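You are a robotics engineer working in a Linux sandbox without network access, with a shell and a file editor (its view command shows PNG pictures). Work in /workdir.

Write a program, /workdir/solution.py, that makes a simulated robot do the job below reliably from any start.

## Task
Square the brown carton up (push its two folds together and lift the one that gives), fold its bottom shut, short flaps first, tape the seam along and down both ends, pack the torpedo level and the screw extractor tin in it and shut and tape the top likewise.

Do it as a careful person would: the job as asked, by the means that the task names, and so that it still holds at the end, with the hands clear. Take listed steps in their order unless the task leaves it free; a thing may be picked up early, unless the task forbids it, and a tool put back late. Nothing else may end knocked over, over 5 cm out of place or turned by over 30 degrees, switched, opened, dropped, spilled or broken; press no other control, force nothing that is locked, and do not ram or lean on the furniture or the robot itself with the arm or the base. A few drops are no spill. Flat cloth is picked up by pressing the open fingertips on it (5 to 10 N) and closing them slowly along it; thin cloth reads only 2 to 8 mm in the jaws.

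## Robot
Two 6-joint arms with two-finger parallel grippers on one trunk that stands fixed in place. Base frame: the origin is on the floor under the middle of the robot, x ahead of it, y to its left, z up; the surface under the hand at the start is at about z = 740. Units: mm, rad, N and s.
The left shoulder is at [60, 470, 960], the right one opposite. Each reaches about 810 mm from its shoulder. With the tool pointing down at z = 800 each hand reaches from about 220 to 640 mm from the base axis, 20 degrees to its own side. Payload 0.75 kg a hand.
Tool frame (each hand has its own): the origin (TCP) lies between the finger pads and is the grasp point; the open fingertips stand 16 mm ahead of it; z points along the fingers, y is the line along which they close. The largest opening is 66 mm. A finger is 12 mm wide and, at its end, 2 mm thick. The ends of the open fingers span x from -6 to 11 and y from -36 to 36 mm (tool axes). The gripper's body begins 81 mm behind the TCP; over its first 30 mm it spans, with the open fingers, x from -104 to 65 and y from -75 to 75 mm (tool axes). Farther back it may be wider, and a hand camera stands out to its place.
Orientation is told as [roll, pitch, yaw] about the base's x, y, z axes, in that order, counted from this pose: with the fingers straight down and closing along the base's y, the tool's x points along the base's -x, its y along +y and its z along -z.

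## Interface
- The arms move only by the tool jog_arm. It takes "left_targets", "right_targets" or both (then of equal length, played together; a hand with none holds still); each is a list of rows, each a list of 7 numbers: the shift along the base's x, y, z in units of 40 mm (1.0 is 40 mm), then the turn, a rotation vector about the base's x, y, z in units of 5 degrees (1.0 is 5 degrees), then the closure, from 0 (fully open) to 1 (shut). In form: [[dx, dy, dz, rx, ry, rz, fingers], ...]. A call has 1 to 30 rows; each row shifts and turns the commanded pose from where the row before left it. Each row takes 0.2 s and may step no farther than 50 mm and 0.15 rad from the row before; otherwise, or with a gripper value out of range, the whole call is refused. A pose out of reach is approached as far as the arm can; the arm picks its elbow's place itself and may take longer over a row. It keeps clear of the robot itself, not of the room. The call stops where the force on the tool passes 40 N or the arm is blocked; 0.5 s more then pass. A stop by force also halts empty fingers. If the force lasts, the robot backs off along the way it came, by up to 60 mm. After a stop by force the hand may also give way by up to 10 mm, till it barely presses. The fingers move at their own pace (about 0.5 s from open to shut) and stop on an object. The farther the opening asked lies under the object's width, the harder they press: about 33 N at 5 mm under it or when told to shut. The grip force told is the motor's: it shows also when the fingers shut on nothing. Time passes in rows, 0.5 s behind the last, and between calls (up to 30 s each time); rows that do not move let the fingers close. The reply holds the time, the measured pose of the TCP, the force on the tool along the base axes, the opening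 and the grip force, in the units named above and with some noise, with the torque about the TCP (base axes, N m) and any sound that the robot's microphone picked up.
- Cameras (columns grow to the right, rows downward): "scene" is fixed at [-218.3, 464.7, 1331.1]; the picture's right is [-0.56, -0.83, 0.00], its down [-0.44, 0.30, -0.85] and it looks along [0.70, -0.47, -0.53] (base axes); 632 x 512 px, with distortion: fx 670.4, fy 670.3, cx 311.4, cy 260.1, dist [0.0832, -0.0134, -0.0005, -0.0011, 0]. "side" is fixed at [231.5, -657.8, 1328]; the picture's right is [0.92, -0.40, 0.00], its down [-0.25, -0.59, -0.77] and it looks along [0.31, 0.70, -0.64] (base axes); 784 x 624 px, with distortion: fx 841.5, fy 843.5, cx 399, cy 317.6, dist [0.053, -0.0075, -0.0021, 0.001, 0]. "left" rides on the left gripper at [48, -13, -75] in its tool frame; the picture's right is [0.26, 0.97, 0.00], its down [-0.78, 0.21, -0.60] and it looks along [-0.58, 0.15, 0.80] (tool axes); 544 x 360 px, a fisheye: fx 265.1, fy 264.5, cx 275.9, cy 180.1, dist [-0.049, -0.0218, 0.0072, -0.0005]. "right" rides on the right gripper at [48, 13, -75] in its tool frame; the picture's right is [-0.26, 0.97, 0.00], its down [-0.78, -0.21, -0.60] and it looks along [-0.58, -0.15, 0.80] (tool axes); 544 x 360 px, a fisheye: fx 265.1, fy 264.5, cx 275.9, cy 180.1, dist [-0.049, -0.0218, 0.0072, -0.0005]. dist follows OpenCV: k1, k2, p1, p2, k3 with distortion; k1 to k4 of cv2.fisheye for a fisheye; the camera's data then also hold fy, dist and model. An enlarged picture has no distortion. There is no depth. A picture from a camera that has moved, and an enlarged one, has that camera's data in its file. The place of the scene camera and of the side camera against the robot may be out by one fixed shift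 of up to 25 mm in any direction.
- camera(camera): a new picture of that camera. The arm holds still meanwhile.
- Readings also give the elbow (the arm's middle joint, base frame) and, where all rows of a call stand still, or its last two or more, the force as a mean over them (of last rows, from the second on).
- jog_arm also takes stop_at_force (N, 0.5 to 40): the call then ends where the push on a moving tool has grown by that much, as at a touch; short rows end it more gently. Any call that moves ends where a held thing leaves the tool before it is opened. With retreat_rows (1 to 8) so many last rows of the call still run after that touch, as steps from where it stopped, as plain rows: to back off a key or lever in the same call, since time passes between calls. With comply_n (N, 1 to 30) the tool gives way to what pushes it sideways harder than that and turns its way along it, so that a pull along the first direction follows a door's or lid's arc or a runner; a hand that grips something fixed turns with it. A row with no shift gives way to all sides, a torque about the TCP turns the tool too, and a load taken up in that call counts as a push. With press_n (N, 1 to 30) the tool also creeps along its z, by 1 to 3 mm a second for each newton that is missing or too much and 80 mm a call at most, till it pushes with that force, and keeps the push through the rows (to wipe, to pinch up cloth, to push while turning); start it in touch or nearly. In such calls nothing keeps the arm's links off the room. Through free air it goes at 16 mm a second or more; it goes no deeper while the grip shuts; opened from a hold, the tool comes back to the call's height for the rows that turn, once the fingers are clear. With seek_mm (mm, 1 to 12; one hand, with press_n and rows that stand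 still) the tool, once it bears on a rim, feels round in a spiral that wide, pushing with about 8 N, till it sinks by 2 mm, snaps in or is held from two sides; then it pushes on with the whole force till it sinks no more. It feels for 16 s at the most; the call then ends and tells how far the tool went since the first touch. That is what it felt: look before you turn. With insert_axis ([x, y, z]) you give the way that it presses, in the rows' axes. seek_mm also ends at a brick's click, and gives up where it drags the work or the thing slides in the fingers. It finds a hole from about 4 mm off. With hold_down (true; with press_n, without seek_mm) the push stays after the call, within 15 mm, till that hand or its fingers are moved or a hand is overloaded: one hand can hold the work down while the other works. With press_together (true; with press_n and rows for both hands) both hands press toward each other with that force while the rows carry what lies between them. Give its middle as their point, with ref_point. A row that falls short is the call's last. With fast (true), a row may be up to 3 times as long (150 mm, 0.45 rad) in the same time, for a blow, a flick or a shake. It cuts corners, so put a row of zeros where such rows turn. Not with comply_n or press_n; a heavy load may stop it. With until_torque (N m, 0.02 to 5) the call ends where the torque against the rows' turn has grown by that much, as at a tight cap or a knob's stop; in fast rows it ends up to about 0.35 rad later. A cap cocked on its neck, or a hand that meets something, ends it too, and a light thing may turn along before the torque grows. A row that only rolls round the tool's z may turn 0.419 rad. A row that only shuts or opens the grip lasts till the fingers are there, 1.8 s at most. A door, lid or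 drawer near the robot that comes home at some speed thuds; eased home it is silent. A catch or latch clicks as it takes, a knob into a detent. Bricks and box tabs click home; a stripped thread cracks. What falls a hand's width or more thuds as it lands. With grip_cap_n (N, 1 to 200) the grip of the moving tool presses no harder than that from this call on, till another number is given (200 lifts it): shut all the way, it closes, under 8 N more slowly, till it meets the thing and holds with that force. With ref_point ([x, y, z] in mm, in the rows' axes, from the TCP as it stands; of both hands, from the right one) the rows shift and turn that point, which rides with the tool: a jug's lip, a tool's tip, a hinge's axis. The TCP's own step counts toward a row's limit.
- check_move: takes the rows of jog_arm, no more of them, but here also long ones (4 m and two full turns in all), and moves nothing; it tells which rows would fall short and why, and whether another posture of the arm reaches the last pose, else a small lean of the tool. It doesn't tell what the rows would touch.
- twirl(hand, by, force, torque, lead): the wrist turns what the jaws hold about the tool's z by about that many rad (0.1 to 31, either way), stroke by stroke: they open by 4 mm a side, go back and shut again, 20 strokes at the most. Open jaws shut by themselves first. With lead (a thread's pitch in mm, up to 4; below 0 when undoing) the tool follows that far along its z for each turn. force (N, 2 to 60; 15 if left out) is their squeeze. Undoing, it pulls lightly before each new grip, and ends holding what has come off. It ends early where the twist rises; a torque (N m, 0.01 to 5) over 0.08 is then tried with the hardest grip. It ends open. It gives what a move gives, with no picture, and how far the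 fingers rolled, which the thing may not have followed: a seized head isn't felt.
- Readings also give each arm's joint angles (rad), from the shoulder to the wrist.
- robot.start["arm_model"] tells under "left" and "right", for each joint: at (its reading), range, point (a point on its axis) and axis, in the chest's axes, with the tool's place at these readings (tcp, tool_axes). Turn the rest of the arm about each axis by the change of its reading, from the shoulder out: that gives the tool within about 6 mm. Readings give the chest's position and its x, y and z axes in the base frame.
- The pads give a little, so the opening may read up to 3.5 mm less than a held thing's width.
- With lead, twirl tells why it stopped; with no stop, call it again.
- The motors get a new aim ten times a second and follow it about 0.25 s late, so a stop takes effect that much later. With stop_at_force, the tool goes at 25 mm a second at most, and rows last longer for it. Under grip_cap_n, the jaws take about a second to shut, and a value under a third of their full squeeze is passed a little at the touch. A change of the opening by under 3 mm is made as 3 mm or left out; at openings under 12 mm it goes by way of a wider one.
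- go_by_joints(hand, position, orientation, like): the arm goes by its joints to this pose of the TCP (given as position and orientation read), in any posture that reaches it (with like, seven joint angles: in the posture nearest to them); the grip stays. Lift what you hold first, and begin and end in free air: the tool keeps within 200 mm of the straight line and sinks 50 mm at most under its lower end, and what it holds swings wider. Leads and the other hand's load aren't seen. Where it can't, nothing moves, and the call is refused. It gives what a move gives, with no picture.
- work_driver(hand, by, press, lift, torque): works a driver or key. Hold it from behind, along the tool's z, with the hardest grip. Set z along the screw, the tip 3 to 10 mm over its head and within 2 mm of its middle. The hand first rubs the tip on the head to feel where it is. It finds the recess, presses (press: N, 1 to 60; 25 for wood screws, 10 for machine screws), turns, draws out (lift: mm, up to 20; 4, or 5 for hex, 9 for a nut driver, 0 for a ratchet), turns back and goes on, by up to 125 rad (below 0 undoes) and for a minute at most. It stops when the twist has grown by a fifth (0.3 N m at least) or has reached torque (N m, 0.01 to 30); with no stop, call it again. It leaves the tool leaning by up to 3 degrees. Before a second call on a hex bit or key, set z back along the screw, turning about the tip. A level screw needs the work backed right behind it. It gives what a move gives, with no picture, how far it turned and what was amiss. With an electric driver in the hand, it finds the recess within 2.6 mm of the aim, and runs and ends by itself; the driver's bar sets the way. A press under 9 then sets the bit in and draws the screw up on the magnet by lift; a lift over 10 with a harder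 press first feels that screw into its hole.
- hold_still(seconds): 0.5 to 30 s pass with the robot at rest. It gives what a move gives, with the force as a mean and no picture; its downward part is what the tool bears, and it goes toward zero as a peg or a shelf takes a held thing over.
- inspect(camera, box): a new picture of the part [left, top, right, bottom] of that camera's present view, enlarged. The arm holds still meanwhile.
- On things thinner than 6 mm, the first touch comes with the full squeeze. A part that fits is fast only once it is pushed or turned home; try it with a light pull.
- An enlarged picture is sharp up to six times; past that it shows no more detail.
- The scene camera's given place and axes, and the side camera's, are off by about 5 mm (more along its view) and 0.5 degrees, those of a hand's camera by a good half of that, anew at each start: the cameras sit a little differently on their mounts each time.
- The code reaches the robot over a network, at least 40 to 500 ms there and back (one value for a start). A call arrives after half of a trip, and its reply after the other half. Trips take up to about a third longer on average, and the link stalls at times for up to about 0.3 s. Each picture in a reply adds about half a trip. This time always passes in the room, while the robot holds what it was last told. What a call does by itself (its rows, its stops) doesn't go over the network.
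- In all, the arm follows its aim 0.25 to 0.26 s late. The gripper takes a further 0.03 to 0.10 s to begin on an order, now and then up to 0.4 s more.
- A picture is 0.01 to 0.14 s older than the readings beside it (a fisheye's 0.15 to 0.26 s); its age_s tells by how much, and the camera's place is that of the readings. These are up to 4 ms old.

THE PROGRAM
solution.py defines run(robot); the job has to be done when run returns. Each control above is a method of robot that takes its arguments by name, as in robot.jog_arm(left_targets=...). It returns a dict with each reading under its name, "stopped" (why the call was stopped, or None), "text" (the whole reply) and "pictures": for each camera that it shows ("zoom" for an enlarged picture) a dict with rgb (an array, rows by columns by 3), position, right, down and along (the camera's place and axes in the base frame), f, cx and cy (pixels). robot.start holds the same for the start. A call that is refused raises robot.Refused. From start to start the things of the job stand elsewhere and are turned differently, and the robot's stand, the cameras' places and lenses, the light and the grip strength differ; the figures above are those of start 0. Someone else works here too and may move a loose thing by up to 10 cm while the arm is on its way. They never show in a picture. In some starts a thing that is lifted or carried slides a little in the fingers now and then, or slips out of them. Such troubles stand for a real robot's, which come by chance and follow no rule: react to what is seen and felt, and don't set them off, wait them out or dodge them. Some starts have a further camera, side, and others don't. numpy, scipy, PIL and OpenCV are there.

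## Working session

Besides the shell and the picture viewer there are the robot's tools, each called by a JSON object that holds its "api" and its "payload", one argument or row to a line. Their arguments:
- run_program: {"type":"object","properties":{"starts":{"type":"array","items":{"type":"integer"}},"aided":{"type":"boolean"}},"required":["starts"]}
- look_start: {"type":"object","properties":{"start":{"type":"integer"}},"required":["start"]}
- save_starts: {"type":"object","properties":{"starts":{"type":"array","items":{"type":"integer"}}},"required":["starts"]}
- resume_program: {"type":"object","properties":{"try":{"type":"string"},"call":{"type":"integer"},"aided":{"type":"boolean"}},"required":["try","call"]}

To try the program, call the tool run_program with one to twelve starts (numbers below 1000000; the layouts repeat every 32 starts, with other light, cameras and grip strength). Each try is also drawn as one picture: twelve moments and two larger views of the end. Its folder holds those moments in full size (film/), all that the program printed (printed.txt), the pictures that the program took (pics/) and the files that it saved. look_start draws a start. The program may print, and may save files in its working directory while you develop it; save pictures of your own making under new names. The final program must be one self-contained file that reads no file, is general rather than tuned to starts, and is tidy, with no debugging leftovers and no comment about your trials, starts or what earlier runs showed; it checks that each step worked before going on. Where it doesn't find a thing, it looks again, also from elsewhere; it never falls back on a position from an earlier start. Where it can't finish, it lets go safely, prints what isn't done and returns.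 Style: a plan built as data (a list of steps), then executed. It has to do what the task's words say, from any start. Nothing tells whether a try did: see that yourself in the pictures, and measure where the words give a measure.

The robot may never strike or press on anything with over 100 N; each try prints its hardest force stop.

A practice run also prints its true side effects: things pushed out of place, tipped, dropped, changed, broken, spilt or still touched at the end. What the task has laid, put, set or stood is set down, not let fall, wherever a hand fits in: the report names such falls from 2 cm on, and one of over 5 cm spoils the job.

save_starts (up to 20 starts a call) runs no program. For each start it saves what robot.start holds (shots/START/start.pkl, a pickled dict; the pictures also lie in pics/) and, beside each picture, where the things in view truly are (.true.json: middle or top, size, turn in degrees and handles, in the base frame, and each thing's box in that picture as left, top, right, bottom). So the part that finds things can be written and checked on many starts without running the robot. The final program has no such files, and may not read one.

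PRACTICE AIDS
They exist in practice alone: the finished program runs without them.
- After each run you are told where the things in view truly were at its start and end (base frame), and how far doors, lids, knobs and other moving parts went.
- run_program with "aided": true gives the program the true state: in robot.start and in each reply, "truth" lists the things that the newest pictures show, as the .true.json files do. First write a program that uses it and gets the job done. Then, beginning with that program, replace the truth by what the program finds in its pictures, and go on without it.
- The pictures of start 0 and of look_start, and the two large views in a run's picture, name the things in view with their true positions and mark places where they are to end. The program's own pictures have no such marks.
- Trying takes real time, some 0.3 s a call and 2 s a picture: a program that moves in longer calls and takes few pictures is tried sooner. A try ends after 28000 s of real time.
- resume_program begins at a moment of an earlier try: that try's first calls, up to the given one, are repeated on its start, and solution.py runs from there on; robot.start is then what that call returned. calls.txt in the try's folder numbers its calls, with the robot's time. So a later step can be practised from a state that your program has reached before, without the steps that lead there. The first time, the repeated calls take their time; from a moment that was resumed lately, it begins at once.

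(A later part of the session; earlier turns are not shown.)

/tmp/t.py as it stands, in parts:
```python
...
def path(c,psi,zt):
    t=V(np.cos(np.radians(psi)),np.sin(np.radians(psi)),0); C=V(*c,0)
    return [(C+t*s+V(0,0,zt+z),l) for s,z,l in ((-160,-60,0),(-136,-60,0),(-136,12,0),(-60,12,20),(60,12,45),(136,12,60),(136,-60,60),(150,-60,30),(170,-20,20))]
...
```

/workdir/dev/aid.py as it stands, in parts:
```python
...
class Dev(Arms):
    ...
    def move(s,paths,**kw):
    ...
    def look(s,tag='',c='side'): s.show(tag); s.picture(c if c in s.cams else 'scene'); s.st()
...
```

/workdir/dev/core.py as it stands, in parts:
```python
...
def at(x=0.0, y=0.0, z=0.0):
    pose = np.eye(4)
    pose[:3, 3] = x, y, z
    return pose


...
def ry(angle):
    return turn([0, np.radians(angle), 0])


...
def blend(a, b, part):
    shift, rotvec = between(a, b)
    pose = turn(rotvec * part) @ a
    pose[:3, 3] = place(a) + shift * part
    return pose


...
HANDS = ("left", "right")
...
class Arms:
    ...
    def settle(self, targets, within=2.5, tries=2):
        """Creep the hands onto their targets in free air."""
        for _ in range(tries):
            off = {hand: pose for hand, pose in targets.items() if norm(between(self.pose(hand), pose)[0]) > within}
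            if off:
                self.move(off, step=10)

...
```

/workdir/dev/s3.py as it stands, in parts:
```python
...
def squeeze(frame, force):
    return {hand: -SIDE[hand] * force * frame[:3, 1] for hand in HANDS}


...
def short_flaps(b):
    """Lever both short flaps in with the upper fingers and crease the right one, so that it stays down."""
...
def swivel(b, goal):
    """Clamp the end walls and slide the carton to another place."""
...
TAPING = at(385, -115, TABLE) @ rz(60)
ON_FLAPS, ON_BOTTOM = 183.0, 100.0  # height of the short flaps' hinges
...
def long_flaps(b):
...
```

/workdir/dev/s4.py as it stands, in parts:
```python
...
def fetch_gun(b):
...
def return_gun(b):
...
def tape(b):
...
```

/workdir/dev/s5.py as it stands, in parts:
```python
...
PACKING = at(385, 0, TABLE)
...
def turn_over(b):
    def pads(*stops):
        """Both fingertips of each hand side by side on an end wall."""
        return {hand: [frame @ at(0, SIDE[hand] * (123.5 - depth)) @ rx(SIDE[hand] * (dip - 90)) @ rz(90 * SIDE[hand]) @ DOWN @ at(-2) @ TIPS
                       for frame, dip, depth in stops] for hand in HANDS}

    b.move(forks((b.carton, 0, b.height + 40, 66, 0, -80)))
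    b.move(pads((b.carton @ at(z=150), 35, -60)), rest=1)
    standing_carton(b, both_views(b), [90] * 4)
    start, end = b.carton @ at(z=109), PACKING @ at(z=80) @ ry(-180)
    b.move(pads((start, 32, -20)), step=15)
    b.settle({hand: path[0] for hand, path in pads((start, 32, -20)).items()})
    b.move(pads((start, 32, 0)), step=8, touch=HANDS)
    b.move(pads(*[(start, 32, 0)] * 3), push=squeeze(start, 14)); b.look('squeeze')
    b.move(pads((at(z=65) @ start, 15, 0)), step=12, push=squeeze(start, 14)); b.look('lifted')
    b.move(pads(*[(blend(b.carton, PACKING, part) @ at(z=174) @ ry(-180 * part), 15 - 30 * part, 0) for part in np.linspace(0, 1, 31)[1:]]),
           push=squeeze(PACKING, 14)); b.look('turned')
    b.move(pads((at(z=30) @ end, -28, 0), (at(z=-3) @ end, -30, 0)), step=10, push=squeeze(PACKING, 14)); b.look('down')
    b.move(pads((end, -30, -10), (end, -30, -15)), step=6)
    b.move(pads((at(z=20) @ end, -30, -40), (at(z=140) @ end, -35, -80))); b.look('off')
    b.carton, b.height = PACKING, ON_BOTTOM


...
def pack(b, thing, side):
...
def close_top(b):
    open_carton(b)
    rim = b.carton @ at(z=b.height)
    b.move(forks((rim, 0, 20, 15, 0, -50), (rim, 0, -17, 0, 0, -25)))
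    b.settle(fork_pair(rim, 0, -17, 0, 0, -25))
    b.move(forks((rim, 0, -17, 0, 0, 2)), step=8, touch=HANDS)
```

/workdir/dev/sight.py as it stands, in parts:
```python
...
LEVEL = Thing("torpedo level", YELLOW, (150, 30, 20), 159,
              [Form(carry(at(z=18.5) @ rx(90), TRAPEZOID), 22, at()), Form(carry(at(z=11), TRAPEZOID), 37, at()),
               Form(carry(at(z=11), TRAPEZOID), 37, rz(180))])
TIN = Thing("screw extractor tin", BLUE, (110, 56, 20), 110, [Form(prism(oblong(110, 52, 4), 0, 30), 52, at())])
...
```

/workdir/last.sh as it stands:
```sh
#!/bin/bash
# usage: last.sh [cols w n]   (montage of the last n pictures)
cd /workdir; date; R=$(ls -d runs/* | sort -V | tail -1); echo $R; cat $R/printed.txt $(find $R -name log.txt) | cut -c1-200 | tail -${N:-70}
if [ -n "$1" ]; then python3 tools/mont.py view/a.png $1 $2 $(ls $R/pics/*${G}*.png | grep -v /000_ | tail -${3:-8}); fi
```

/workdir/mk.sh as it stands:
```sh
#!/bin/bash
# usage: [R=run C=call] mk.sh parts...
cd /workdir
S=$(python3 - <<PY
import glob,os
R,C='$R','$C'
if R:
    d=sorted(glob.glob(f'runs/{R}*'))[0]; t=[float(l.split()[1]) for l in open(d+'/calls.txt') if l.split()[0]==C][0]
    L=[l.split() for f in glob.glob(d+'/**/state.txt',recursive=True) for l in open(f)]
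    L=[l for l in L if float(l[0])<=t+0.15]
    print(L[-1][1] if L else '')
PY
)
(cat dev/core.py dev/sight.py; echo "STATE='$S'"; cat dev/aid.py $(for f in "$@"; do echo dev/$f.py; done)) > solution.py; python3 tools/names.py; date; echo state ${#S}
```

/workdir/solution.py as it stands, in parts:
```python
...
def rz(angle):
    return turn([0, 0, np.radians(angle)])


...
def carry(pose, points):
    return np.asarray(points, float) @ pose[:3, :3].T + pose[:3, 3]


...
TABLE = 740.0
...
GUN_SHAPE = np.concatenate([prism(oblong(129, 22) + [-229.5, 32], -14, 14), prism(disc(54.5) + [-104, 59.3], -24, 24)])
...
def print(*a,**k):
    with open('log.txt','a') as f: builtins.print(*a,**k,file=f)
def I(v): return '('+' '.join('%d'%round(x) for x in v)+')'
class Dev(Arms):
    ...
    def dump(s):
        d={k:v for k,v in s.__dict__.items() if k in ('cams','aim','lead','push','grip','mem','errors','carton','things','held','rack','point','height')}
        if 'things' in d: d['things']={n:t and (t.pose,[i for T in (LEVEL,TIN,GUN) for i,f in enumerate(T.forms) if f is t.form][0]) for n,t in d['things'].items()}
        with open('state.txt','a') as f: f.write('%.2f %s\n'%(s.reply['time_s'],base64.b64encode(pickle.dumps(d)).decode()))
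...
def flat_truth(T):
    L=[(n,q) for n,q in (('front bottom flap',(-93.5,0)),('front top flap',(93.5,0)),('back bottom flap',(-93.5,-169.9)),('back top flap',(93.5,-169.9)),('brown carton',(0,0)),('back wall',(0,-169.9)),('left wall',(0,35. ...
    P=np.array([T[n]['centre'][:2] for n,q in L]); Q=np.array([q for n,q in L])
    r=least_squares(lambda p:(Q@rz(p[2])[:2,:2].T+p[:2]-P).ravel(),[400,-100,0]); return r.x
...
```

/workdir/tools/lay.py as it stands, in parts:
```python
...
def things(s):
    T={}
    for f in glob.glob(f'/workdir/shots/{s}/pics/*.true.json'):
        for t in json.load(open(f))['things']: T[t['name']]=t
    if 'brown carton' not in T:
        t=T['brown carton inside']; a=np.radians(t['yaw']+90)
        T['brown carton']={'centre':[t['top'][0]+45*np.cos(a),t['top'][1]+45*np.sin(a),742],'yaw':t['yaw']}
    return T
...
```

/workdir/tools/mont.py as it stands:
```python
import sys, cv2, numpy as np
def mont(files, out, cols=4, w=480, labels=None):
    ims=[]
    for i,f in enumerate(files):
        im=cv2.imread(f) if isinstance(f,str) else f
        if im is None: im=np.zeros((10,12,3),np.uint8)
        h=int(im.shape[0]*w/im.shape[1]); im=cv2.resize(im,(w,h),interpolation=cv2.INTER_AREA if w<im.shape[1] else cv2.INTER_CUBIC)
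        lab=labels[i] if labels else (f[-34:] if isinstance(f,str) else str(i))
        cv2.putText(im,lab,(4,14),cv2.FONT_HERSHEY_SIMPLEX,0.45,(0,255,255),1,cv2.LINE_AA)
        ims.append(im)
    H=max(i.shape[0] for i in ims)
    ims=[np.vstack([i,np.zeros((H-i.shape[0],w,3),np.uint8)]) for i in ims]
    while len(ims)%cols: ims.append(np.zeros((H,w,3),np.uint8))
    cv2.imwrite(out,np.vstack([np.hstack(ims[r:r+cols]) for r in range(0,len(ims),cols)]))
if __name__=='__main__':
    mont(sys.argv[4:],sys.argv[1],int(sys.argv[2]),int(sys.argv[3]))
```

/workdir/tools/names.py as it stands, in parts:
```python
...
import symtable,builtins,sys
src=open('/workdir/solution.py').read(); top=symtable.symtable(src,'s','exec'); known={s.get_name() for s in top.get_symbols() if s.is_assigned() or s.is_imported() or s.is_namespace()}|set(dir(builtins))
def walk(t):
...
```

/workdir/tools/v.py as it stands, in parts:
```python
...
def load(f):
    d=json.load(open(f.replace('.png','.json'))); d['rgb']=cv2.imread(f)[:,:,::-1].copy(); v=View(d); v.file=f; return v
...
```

```bash
cd /workdir && python3 - <<'E'
s=open('dev/s5.py').read()
a=s.index("    start, end = b.carton @ at(z=109)"); e=s.index("    b.carton, b.height = PACKING, ON_BOTTOM")
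s=s[:a]+'''    start, end = b.carton @ at(z=138), PACKING @ at(z=51) @ ry(-180)
    b.move(pads((start, 8, -20)), step=15)
    b.settle({hand: path[0] for hand, path in pads((start, 8, -20)).items()})
    b.move(pads((start, 8, 0)), step=8, touch=HANDS)
    b.move(pads(*[(start, 8, 0)] * 3), push=squeeze(start, 14)); b.look('squeeze')
    b.move(pads((at(z=45) @ start, 3, 0)), step=12, push=squeeze(start, 14)); b.look('lifted')
    b.move(pads(*[(blend(b.carton, PACKING, part) @ at(z=183 - 50 * max(0, 2 * part - 1) ** 2) @ ry(-180 * part), 0, 0) for part in np.linspace(0, 1, 31)[1:]]),
           push=squeeze(PACKING, 14)); b.look('turned')
    b.move(pads((at(z=45) @ end, -15, 0)), step=10, push=squeeze(PACKING, 14)); b.look('15')
    b.move(pads((at(z=25) @ end, -27, 0)), step=10, push=squeeze(PACKING, 14)); b.look('27')
    b.move(pads((at(z=10) @ end, -35, 0)), step=10, push=squeeze(PACKING, 14)); b.look('35')
    b.move(pads((at(z=-3) @ end, -35, 0)), step=10, push=squeeze(PACKING, 14)); b.look('down')
    b.move(pads((end, -35, -10), (end, -35, -15)), step=6)
    b.move(pads((at(z=30) @ end, -35, -40), (at(z=160) @ end, -35, -80))); b.look('off')
'''+s[e:]
s=s.replace("b.move(pads((b.carton @ at(z=150), 35, -60)), rest=1)","b.move(pads((b.carton @ at(z=170), 15, -70)), rest=1)")
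open('dev/s5.py','w').write(s)
E
cat > dev/e1.py <<'E'
def main(b):
    b.carton=PACKING
    turn_over(b); pack(b,TIN,-1); pack(b,LEVEL,1); close_top(b); short_flaps(b); swivel(b,TAPING); long_flaps(b); fetch_gun(b); tape(b); return_gun(b)
E
R=062 C=232 ./mk.sh s1 s2 s3 s4 s5 e1
```

```text
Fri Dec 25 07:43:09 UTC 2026
state 3252
```

{"api": "resume_program", "payload": {
  "try": "062_start19",
  "call": 232,
  "aided": true
}}

```text
start 19: the program ran to its end; ended at 546 s after 108 calls; force stops 1, the hardest at 40 N; side effects: pa carton back top is still touched; pa carton front top is still touched; picture: runs/064_start19/film.png
truly, at the start (base frame, mm): brown carton middle [356.0, -142.0, 742.0], turned -91.0 degrees; torpedo level middle [343.0, 150.0, 759.0], turned -143.0 degrees; brown carton inside top [311.0, -141.0, 828.0], turned -91.0 degrees; screw extractor tin middle [520.0, 143.0, 755.0], turned -100.0 degrees; brown carton left wall middle [357.0, -106.0, 749.0], turned to 2.0 degrees (shut 90.0, open 0.0); brown carton left bottom flap middle [267.0, -105.0, 749.0], turned to 0.0 degrees (shut 90.0, open 0.0); brown carton front bottom flap middle [262.0, -140.0, 742.0], turned to 0.0 degrees (shut 90.0, open 0.0); brown carton left top flap middle [447.0, -108.0, 749.0], turned to 0.0 degrees (shut 90.0, open 0.0); brown carton front top flap middle [450.0, -143.0, 742.0], turned to 0.0 degrees (shut 90.0, open 0.0); brown carton back wall middle [353.0, -311.0, 752.0], turned to 178.0 degrees (shut 90.0, open 0.0); brown carton back bottom flap middle [259.0, -310.0, 752.0], turned to 0.0 degrees (shut 90.0, open 0.0); brown carton back top flap middle [447.0, -313.0, 752.0], turned to 0.0 degrees (shut 90.0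, open 0.0); brown carton right wall middle [352.0, -347.0, 745.0], turned to 2.0 degrees (shut 90.0, open 0.0); brown carton right bottom flap middle [263.0, -345.0, 745.0], turned to -0.0 degrees (shut 90.0, open 0.0); brown carton right top flap middle [442.0, -348.0, 745.0], turned to -0.0 degrees (shut 90.0, open 0.0)
truly, at the end (base frame, mm): brown carton middle [436.0, -22.0, 792.0], turned -22.0 degrees; brown carton back top flap middle [382.0, -168.0, 882.0], turned to 25.6 degrees (shut 90.0, open 0.0); brown carton left top flap middle [332.0, -74.0, 846.0], turned to 81.4 degrees (shut 90.0, open 0.0); brown carton front top flap middle [434.0, -27.0, 886.0], turned to 7.1 degrees (shut 90.0, open 0.0); brown carton left wall middle [292.0, -59.0, 792.0], turned to 88.5 degrees (shut 90.0, open 0.0); brown carton back wall middle [375.0, -185.0, 792.0], turned to 91.5 degrees (shut 90.0, open 0.0); brown carton right top flap middle [478.0, -134.0, 839.0], turned to 89.6 degrees (shut 90.0, open 0.0); brown carton front bottom flap middle [420.0, -63.0, 742.0], turned to 90.0 degrees (shut 90.0, open 0.0); brown carton back bottom flap middle [391.0, -145.0, 742.0], turned to 90.0 degrees (shut 90.0, open 0.0); brown carton right wall middle [519.0, -149.0, 792.0], turned to 88.5 degrees (shut 90.0, open 0.0); leaflet middle [717.0, -166.0, 873.0], turned -95.0 degrees; red tape gun middle [516.0, -522.0, 769.0], turned 10.0 degrees
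truly, parts that move: brown carton left wall turns from 90 (shut) to 0 (open) degrees: 2 at the start, 2 to 88.5 on the way, 88.5 at the end; brown carton left bottom flap turns from 90 (shut) to 0 (open) degrees: 0 at the start, 0 to 90 on the way, 89.7 at the end; brown carton front bottom flap turns from 90 (shut) to 0 (open) degrees: 0 at the start, 0 to 90.2 on the way, 90 at the end; brown carton left top flap turns from 90 (shut) to 0 (open) degrees: 0 at the start, 0 to 127.9 on the way, 81.4 at the end; brown carton front top flap turns from 90 (shut) to 0 (open) degrees: 0 at the start, -0.1 to 7.1 on the way, 7.1 at the end; brown carton back wall turns from 90 (shut) to 0 (open) degrees: 178 at the start, 91.5 to 178 on the way, 91.5 at the end; brown carton back bottom flap turns from 90 (shut) to 0 (open) degrees: 0 at the start, 0 to 90.3 on the way, 90 at the end; brown carton back top flap turns from 90 (shut) to 0 (open) degrees: 0 at the start, 0 to 25.7 on the way, 25.6 at the end
```

```bash
cd /workdir && N=120 ./last.sh 6 320 36
```

```text
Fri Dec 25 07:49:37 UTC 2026
runs/064_start19
  check standing (381 -9 1 3 88 90 87 90 0 1 0 1) share 0.80 n 125 true (382 -9) 1
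   carton (290 -8 876) yaw -89.0 tilt 90 wall 87.8 bottom LRFB 90 90 90 90 top LRFB 0 0 2 0
squeeze t=393/18 | l (378 132 880) e (0 1 1) (-1 0 0) F (-12 28 8) w 66.1 | r (390 -151 879) e (6 -3 1) (1 0 -1) F (-5 -24 4) w 66.1 
   carton (294 -12 876) yaw -88.0 tilt 90 wall 87.8 bottom LRFB 90 90 90 90 top LRFB 0 0 1 1
lifted t=394/22 | l (376 131 915) e (-2 0 -7) (1 0 -1) F (6 16 -10) w 66.1 | r (389 -151 918) e (5 -3 -4) (0 1 -1) F (12 -14 -9) w 66.1 
   carton (293 -13 916) yaw -88.0 tilt 90 wall 87.8 bottom LRFB 90 90 90 90 top LRFB 0 0 1 1
turned t=402/37 | l (391 142 874) e (6 2 -1) (2 1 1) F (-6 20 6) w 66.1 | r (384 -139 875) e (-1 0 0) (-2 0 0) F (-10 -22 6) w 66.1 
   carton (468 0 868) yaw -92.0 tilt 89 wall 87.8 bottom LRFB 90 90 90 90 top LRFB 0 0 1 1
15 t=404/41 | l (388 142 840) e (3 3 -2) (2 1 1) F (4 16 -9) w 66.1 | r (382 -139 838) e (-3 0 -4) (-1 0 1) F (0 -15 -10) w 66.1 
   carton (465 0 827) yaw -91.0 tilt 89 wall 87.8 bottom LRFB 90 90 90 90 top LRFB 0 0 1 1
27 t=406/47 | l (387 139 822) e (2 2 -3) (2 1 0) F (-2 19 -9) w 66.1 | r (387 -139 823) e (2 -2 -2) (-2 1 0) F (-3 -19 -8) w 66.1 
   carton (445 -3 792) yaw -92.0 tilt 90 wall 87.9 bottom LRFB 90 90 90 90 top LRFB 0 0 ? 1
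35 t=408/52 | l (387 138 809) e (2 3 -3) (2 1 0) F (-2 19 -9) w 66.1 | r (387 -138 809) e (2 -3 -2) (-2 1 0) F (-3 -18 -9) w 66.1 
   carton (445 -3 792) yaw -92.0 tilt 90 wall 87.8 bottom LRFB 90 90 90 90 top LRFB 0 0 ? 1
down t=409/55 | l (387 138 800) e (2 3 1) (2 1 0) F (-8 23 6) w 66.1 | r (389 -138 801) e (4 -2 3) (-1 0 0) F (-7 -21 5) w 66.1 
   carton (445 -2 792) yaw -92.0 tilt 90 wall 87.8 bottom LRFB 90 90 90 90 top LRFB 0 0 ? 1
off t=413/61 | l (388 213 965) e (3 -2 3) (0 -1 0) F (0 -2 -8) w 66.1 | r (390 -213 964) e (5 2 2) (0 0 0) F (-1 1 -8) w 66.1 
   carton (445 -3 792) yaw -92.0 tilt 90 wall 87.8 bottom LRFB 90 90 90 90 top LRFB 0 0 0 1
  check standing (363 1 -2 -2 0 1 0 1 0 0 0 0) share 0.84 n 183 true (363 0) -2
   carton (445 -3 792) yaw -92.0 tilt 90 wall 87.8 bottom LRFB 90 90 90 90 top LRFB 0 0 0 1
  check screw extractor tin (536 241) err (1 -2) 0.0 52 0
grip t=429/83 | l (533 241 762) e (0 0 -1) (0 0 0) F (9 -5 8) w 51.5 
grasp (0 0 24) -1.0
above t=436/91 | l (364 12 998) e (0 0 20) (-1 1 0) F (-7 10 -6) w 51.5 | r (385 -207 997) e (0 1 6) (-1 0 1) F (3 1 -4) w 66.1 
   carton (445 -3 792) yaw -92.0 tilt 90 wall 87.8 bottom LRFB 90 ? 90 90 top LRFB 0 0 0 1
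entering t=440/97 | l (349 15 875) e (-1 2 -6) (1 1 0) F (12 -18 -2) w 51.5 | r (385 -206 998) e (0 1 6) (-1 -1 1) F (2 1 -3) w 66.1 
   carton (445 -3 792) yaw -92.0 tilt 90 wall 87.8 bottom LRFB 90 ? 90 90 top LRFB 0 0 0 1
down t=443/103 | l (337 31 784) e (-1 3 4) (0 0 1) F (2 -4 2) w 51.5 | r (385 -206 998) e (0 1 7) (-1 -1 1) F (4 1 -2) w 66.1 
   carton (445 -3 792) yaw -92.0 tilt 90 wall 87.8 bottom LRFB 90 90 90 90 top LRFB 0 0 0 1
out t=449/110 | l (368 13 960) e (4 -8 -5) (0 0 -1) F (-1 2 -6) w 61.6 | r (385 -206 999) e (0 1 7) (-1 -1 1) F (3 1 -3) w 66.1 
   carton (445 -3 792) yaw -92.0 tilt 90 wall 87.8 bottom LRFB 90 90 90 90 top LRFB 0 0 0 1
  thing at (-31 25 22) 88.0 3
  check standing (363 0 -2 -2 2 2 0 1 0 0 0 0) share 0.81 n 184 true (363 0) -2
   carton (445 -3 792) yaw -92.0 tilt 90 wall 87.8 bottom LRFB 90 90 90 90 top LRFB 0 0 0 1
  check torpedo level (338 242) err (5 -1) 0.4 22 0
grip t=467/135 | l (338 244 762) e (0 0 -1) (0 0 0) F (-2 1 6) w 21.3 
grasp (0 0 24) -1.0
above t=474/142 | l (363 12 973) e (0 0 -5) (1 2 0) F (-13 20 -8) w 21.3 | r (350 -207 993) e (-4 0 1) (-1 0 0) F (6 1 -2) w 66.1 
   carton (445 -3 792) yaw -92.0 tilt 90 wall 87.8 bottom LRFB 90 90 90 90 top LRFB 0 0 0 1
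entering t=477/147 | l (378 11 880) e (1 -1 0) (0 0 0) F (-9 13 -1) w 21.3 | r (350 -207 993) e (-4 0 2) (-1 0 0) F (4 2 -2) w 66.1 
   carton (445 -3 792) yaw -92.0 tilt 90 wall 87.8 bottom LRFB 90 90 90 90 top LRFB 0 0 0 1
down t=481/153 | l (388 28 777) e (-2 3 2) (0 0 0) F (2 -3 5) w 21.3 | r (350 -207 993) e (-4 0 2) (-1 0 0) F (5 2 -2) w 66.1 
   carton (445 -3 792) yaw -92.0 tilt 90 wall 87.8 bottom LRFB 90 90 90 90 top LRFB 0 0 0 1
out t=487/161 | l (368 15 959) e (5 -6 -6) (1 0 0) F (-2 1 -7) w 32.2 | r (350 -207 994) e (-4 0 2) (-1 0 0) F (3 2 -2) w 66.1 
   carton (445 -3 792) yaw -92.0 tilt 90 wall 87.8 bottom LRFB 90 90 90 90 top LRFB 0 0 0 1
  thing at (27 23 26) 86.0 0
  check standing (363 0 -2 -2 2 2 0 1 0 0 0 0) share 0.83 n 190 true (363 0) -2
   carton (445 -3 792) yaw -92.0 tilt 90 wall 87.8 bottom LRFB 90 90 90 90 top LRFB 0 0 0 1
66 t=502/181 | l (372 101 851) e (5 3 0) (0 0 0) F (-9 28 2) w 66.1 | r (360 -99 849) e (2 -2 -2) (0 0 1) F (-12 -29 1) w 66.1 
   carton (448 -3 792) yaw -93.0 tilt 90 wall 87.8 bottom LRFB 90 90 90 90 top LRFB 83 86 0 1
deep t=506/188 | l (367 106 812) e (0 0 0) (1 0 0) F (-8 8 5) w 66.1 | r (359 -120 812) e (1 1 1) (0 0 1) F (-8 -9 5) w 66.1 
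   carton (447 -3 792) yaw -92.0 tilt 90 wall 87.8 bottom LRFB 90 90 90 90 top LRFB 124 141 0 1
pinch t=510/196 | l (371 103 811) e (4 6 -2) (1 0 0) F (-10 15 7) w 66.1 | r (362 -119 807) e (4 -8 -3) (-2 0 1) F (-6 -14 7) w 23.5 
   carton (451 -1 792) yaw -92.0 tilt 90 wall 87.8 bottom LRFB 90 90 90 90 top LRFB 123 164 0 1
up t=515/207 | l (369 111 848) e (2 3 -7) (1 1 0) F (-1 0 -7) w 66.1 | r (359 -112 847) e (1 -4 -7) (-1 1 0) F (9 10 -4) w 65.8 
   carton (451 -3 792) yaw -91.0 tilt 90 wall 87.8 bottom LRFB 90 90 90 90 top LRFB 84 90 0 1
yawed t=525/227 | l (300 -66 855) e (-1 0 1) (2 -1 0) F (-9 0 8) w 66.1 | r (471 -167 855) e (2 -3 1) (0 1 1) F (12 -7 6) w 66.1 
   carton (421 -34 792) yaw -29.0 tilt 90 wall 87.9 bottom LRFB 90 90 90 90 top LRFB 80 90 0 1
out t=528/235 | l (284 -61 918) e (-1 -3 -2) (0 0 0) F (-1 2 -7) w 66.1 | r (486 -171 913) e (0 2 -7) (0 1 0) F (-3 -2 -8) w 65.8 
   carton (421 -32 792) yaw -28.0 tilt 90 wall 87.8 bottom LRFB 90 90 90 90 top LRFB 74 90 0 1
  check standing (387 -107 62 -4 0 90 -1 46 0 0 0 0) share 0.80 n 185 true (387 -108) 62
   carton (421 -32 792) yaw -28.0 tilt 90 wall 87.8 bottom LRFB 90 ? 90 90 top LRFB 74 90 0 1
backstop t=542/253 | l (355 -23 869) e (6 -3 21) (-2 -2 -1) F (-5 16 17) w 66.1 | r (318 -204 978) e (1 0 -3) (0 0 0) F (1 0 4) w 0.0 
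   carton (425 -41 792) yaw -28.0 tilt 90 wall 88.2 bottom LRFB 90 ? 90 90 top LRFB 81 90 5 1
   TEXT ['stopped in row 18 (right hand): the force on the tool passed its limit at 40 N (the readings are from after the stop); the commanded pose is now the measured one']
```

```bash
cd /workdir && python3 tools/mont.py view/a.png 4 480 $(ls runs/064_start19/pics/*side.png | sed -n '4,6p;12,13p;16,17p;20,21p;23,30p') $(ls runs/064_start19/film/* | tail -1)
```

```text
(no output)
```

View /workdir/view/a.png

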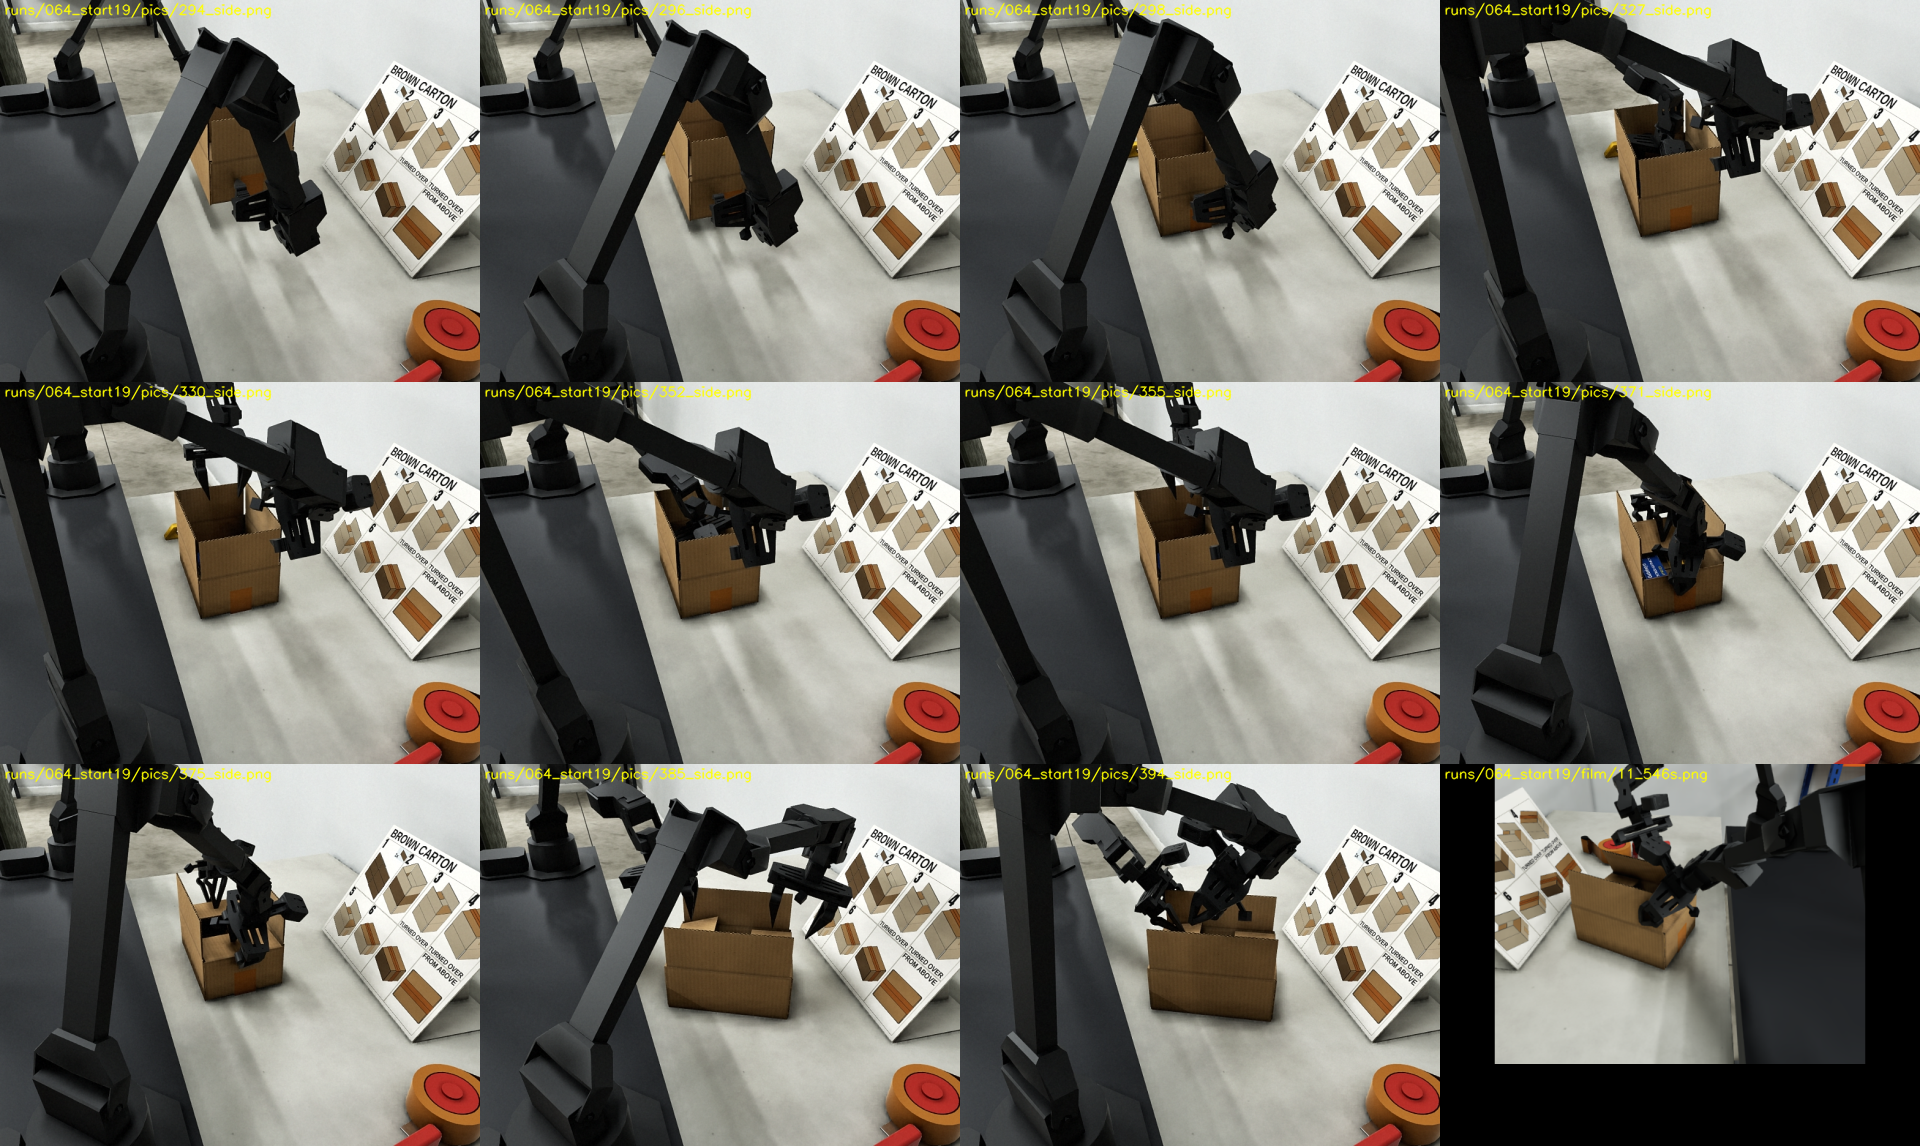

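```bash
cd /workdir && cat > /tmp/lay2.py <<'E'
exec(open('/workdir/solution.py').read())
import builtins,json,glob
L={}
for s in range(32):
    T={}
    for f in glob.glob(f'/workdir/shots/{s}/pics/*.true.json'):
        d=json.load(open(f)); d=d if isinstance(d,list) else d.get('things',d.get('truth'))
        for t in d: T[t['name'].replace('brown carton ','')]=t
    p=flat_truth(T); C=at(*p[:2],TABLE)@rz(p[2]); g=T.get('red tape gun')
    o='%2d carton %s %3d'%(s,I(p[:2]),p[2]); L[s]=dict(carton=C)
    if g:
        G=at(*g['centre'][:2],TABLE)@rz(g['yaw'])@at(141.5,-50.5); L[s]['gun']=G
        pts=carry(G,np.concatenate([GUN_SHAPE.reshape(-1,3),[[12,0,0],[0,-12,0],[0,30,0]]]))
        o+=' gun %s %3d ymax %d at x %d grip %s'%(I(g['centre'][:2]),g['yaw'],pts[:,1].max(),pts[pts[:,1].argmax(),0],I(carry(G,[-186,32,0])[:2]))
    for n in ('torpedo level','screw extractor tin','leaflet'):
        t=T.get(n); o+=' | '+(I(t['centre'][:2])+' %d'%t['yaw'] if t else '?')
        if t: L[s][n]=at(*t['centre'][:2],TABLE)@rz(t['yaw'])
    builtins.print(o)
pickle.dump(L,open('/tmp/lay.pkl','wb'))
E
python3 /tmp/lay2.py
```

```text
 0 carton (398 5)   4 | (363 255) -127 | (561 339) -69 | (723 -59) -80
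 1 carton (370 -115)   0 gun (414 -563)   5 ymax -496 at x 445 grip (371 -585) | (346 59) 152 | (469 207) -39 | ?
 2 carton (478 -97)  -2 | (447 177) 58 | (581 135) -61 | ?
 3 carton (418 -4)  -2 | (353 262) 47 | (515 284) -47 | (726 -15) -84
 4 carton (389 -195)  -2 gun (481 -548) -13 ymax -494 at x 510 grip (433 -556) | (278 67) -41 | (540 95) 148 | (799 -223) -92
 5 carton (365 -68) -14 | (439 254) 108 | (275 212) 144 | (682 -158) -98
 6 carton (462 -243)  22 gun (423 -650)  19 ymax -575 at x 458 grip (387 -682) | (358 -20) 170 | (429 136) -157 | ?
 7 carton (333 -73)  16 | (469 127) -14 | (541 257) 87 | ?
 8 carton (455 -105)  -3 gun (478 -534)  -1 ymax -471 at x 516 grip (433 -552) | (411 160) 34 | (650 223) 102 | ?
 9 carton (475 -65)  14 | (426 240) -152 | (624 194) 46 | ?
10 carton (370 -215)   0 gun (413 -663)   5 ymax -596 at x 444 grip (370 -685) | (317 5) -19 | (534 -29) 50 | ?
11 carton (433 -107)   0 | (401 202) -78 | (536 162) 58 | ?
12 carton (429 -99)  -7 | (390 160) -95 | (630 112) 15 | ?
13 carton (435 -73)  -9 | (413 282) 121 | (592 241) -158 | ?
14 carton (295 -70)   5 | (466 81) -95 | (569 10) 102 | (724 -292) -79
15 carton (480 -161)  12 | (297 48) 172 | (582 81) -74 | ?
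16 carton (441 -201) -18 gun (450 -638)  24 ymax -560 at x 479 grip (417 -673) | (378 178) 112 | (664 112) -4 | (706 -253) -103
17 carton (424 -177) -15 gun (409 -575)   2 ymax -510 at x 444 grip (365 -595) | (433 144) -107 | (291 66) 74 | ?
18 carton (429 -217)   2 gun (513 -613)   5 ymax -546 at x 544 grip (470 -635) | (480 122) 180 | (451 -19) 116 | ?
19 carton (356 -142)  -1 | (343 150) -143 | (520 143) -100 | ?
20 carton (431 -89) -10 | (472 152) -78 | (599 135) 101 | ?
21 carton (475 -163)  19 | (442 96) -139 | (603 137) -19 | (811 -227) -86
22 carton (460 -168)   1 | (379 9) -163 | (427 105) -178 | ?
23 carton (470 -65)   0 | (383 206) -122 | (679 181) -157 | ?
24 carton (420 -165)   0 gun (463 -613)   5 ymax -546 at x 494 grip (420 -635) | (654 104) -88 | (353 1) -172 | ?
25 carton (433 -127)   0 | (295 68) 3 | (549 141) 117 | (690 -160) -93
26 carton (406 -239)  -4 gun (309 -631)   3 ymax -565 at x 343 grip (266 -652) | (286 -8) 136 | (533 32) 82 | ?
27 carton (420 -65)   0 | (617 55) 100 | (599 206) 18 | ?
28 carton (407 -123)   0 | (393 86) -150 | (432 210) -179 | (725 -133) -76
29 carton (355 -54) -13 | (356 171) -51 | (455 290) 175 | ?
30 carton (388 -113)   0 gun (483 -511) -14 ymax -457 at x 513 grip (435 -518) | (322 72) 10 | (541 154) -58 | ?
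31 carton (389 -139)  13 gun (391 -534)   3 ymax -468 at x 425 grip (348 -555) | (297 102) 142 | (591 165) 166 | (747 -187) -98
```

```bash
cd /workdir && cat tools/fake.py | head -40; mkdir -p old/dev1 && cp dev/*.py old/dev1/ && python3 tools/mont.py view/a.png 3 640 $(ls runs/064_start19/pics/*left.png | sed -n '4,5p;8,9p;11p') $(ls runs/064_start19/pics/*right.png | tail -1)
```

```text
"""Offline kinematic dry run: python3 tools/fake.py [x y yaw]  (runs main() of solution.py on an ideal robot)"""
import sys, pickle, builtins
src=open('/workdir/solution.py').read()
exec(src)
print=builtins.print
class Fake:
    def __init__(s,start=19):
        s.start=pickle.load(open(f'/workdir/shots/{start}/start.pkl','rb')); s.r={k:v for k,v in s.start.items() if k!='pictures'}
        a=Arms(s); s.P={h:a.pose(h) for h in HANDS}; s.Q={h:[] for h in HANDS}; s.n=0
    def jog_arm(s,**kw):
        for h in HANDS:
            for row in kw.get(h+'_targets',[]):
                P=turn(np.radians(np.array(row[3:6])*5))@s.P[h]; P[:3,3]=place(s.P[h])+np.array(row[:3])*40; s.P[h]=P
                q=joints_for(h,P,s.r[h+'_joint angles'][5]); s.Q[h].append([*np.degrees(q),stretch(h,P)])
                s.r={**s.r,h+'_position':place(P).copy(),h+'_orientation':Rotation.from_matrix((P@DOWN)[:3,:3]).as_euler('xyz'),h+'_joint angles':np.insert(q,2,0),h+'_width':66*(1-row[6])}
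        s.r['time_s']+=0.2*len(kw.get('left_targets',kw.get('right_targets')))+0.7; s.r['text']='time_s'; s.r['stopped']=None
        return s.r
    def camera(s,camera): return {**s.r,'pictures':{camera:None},'truth':[]}
class Dry(Dev):
    U=at(*map(float,(sys.argv[1:3] or (415,-26))),TABLE)@rz(float(sys.argv[3]) if len(sys.argv)>3 else 0)
    def show(s,tag='',*a):
        o='%-10s t=%3d'%(tag,s.reply['time_s'])
        for h in HANDS:
            Q=np.array(s.robot.Q[h]); s.robot.Q[h]=[]
            o+=' | '+h[0]+(' '.join('%4d..%-4d'%(Q[:,i].min(),Q[:,i].max()) for i in (2,3,4,5,6)) if len(Q) else ' '*54)
        print(o)
    def st(s): pass
    def dump(s): pass
    def zoom(s,*a): pass
    def upright(s,nominal=None): return s.U if nominal is None else nominal
    def thing(s,n): return at(430,-580,TABLE)@rz(5)
    def skew(s): return -6
    def lying(s): return at(361,-110,TABLE)@rz(-2)
    def need(s,ok): pass
    def now(s,n): return 90
FRICTION=FRICTION*0
main(Dry(Fake()))
```

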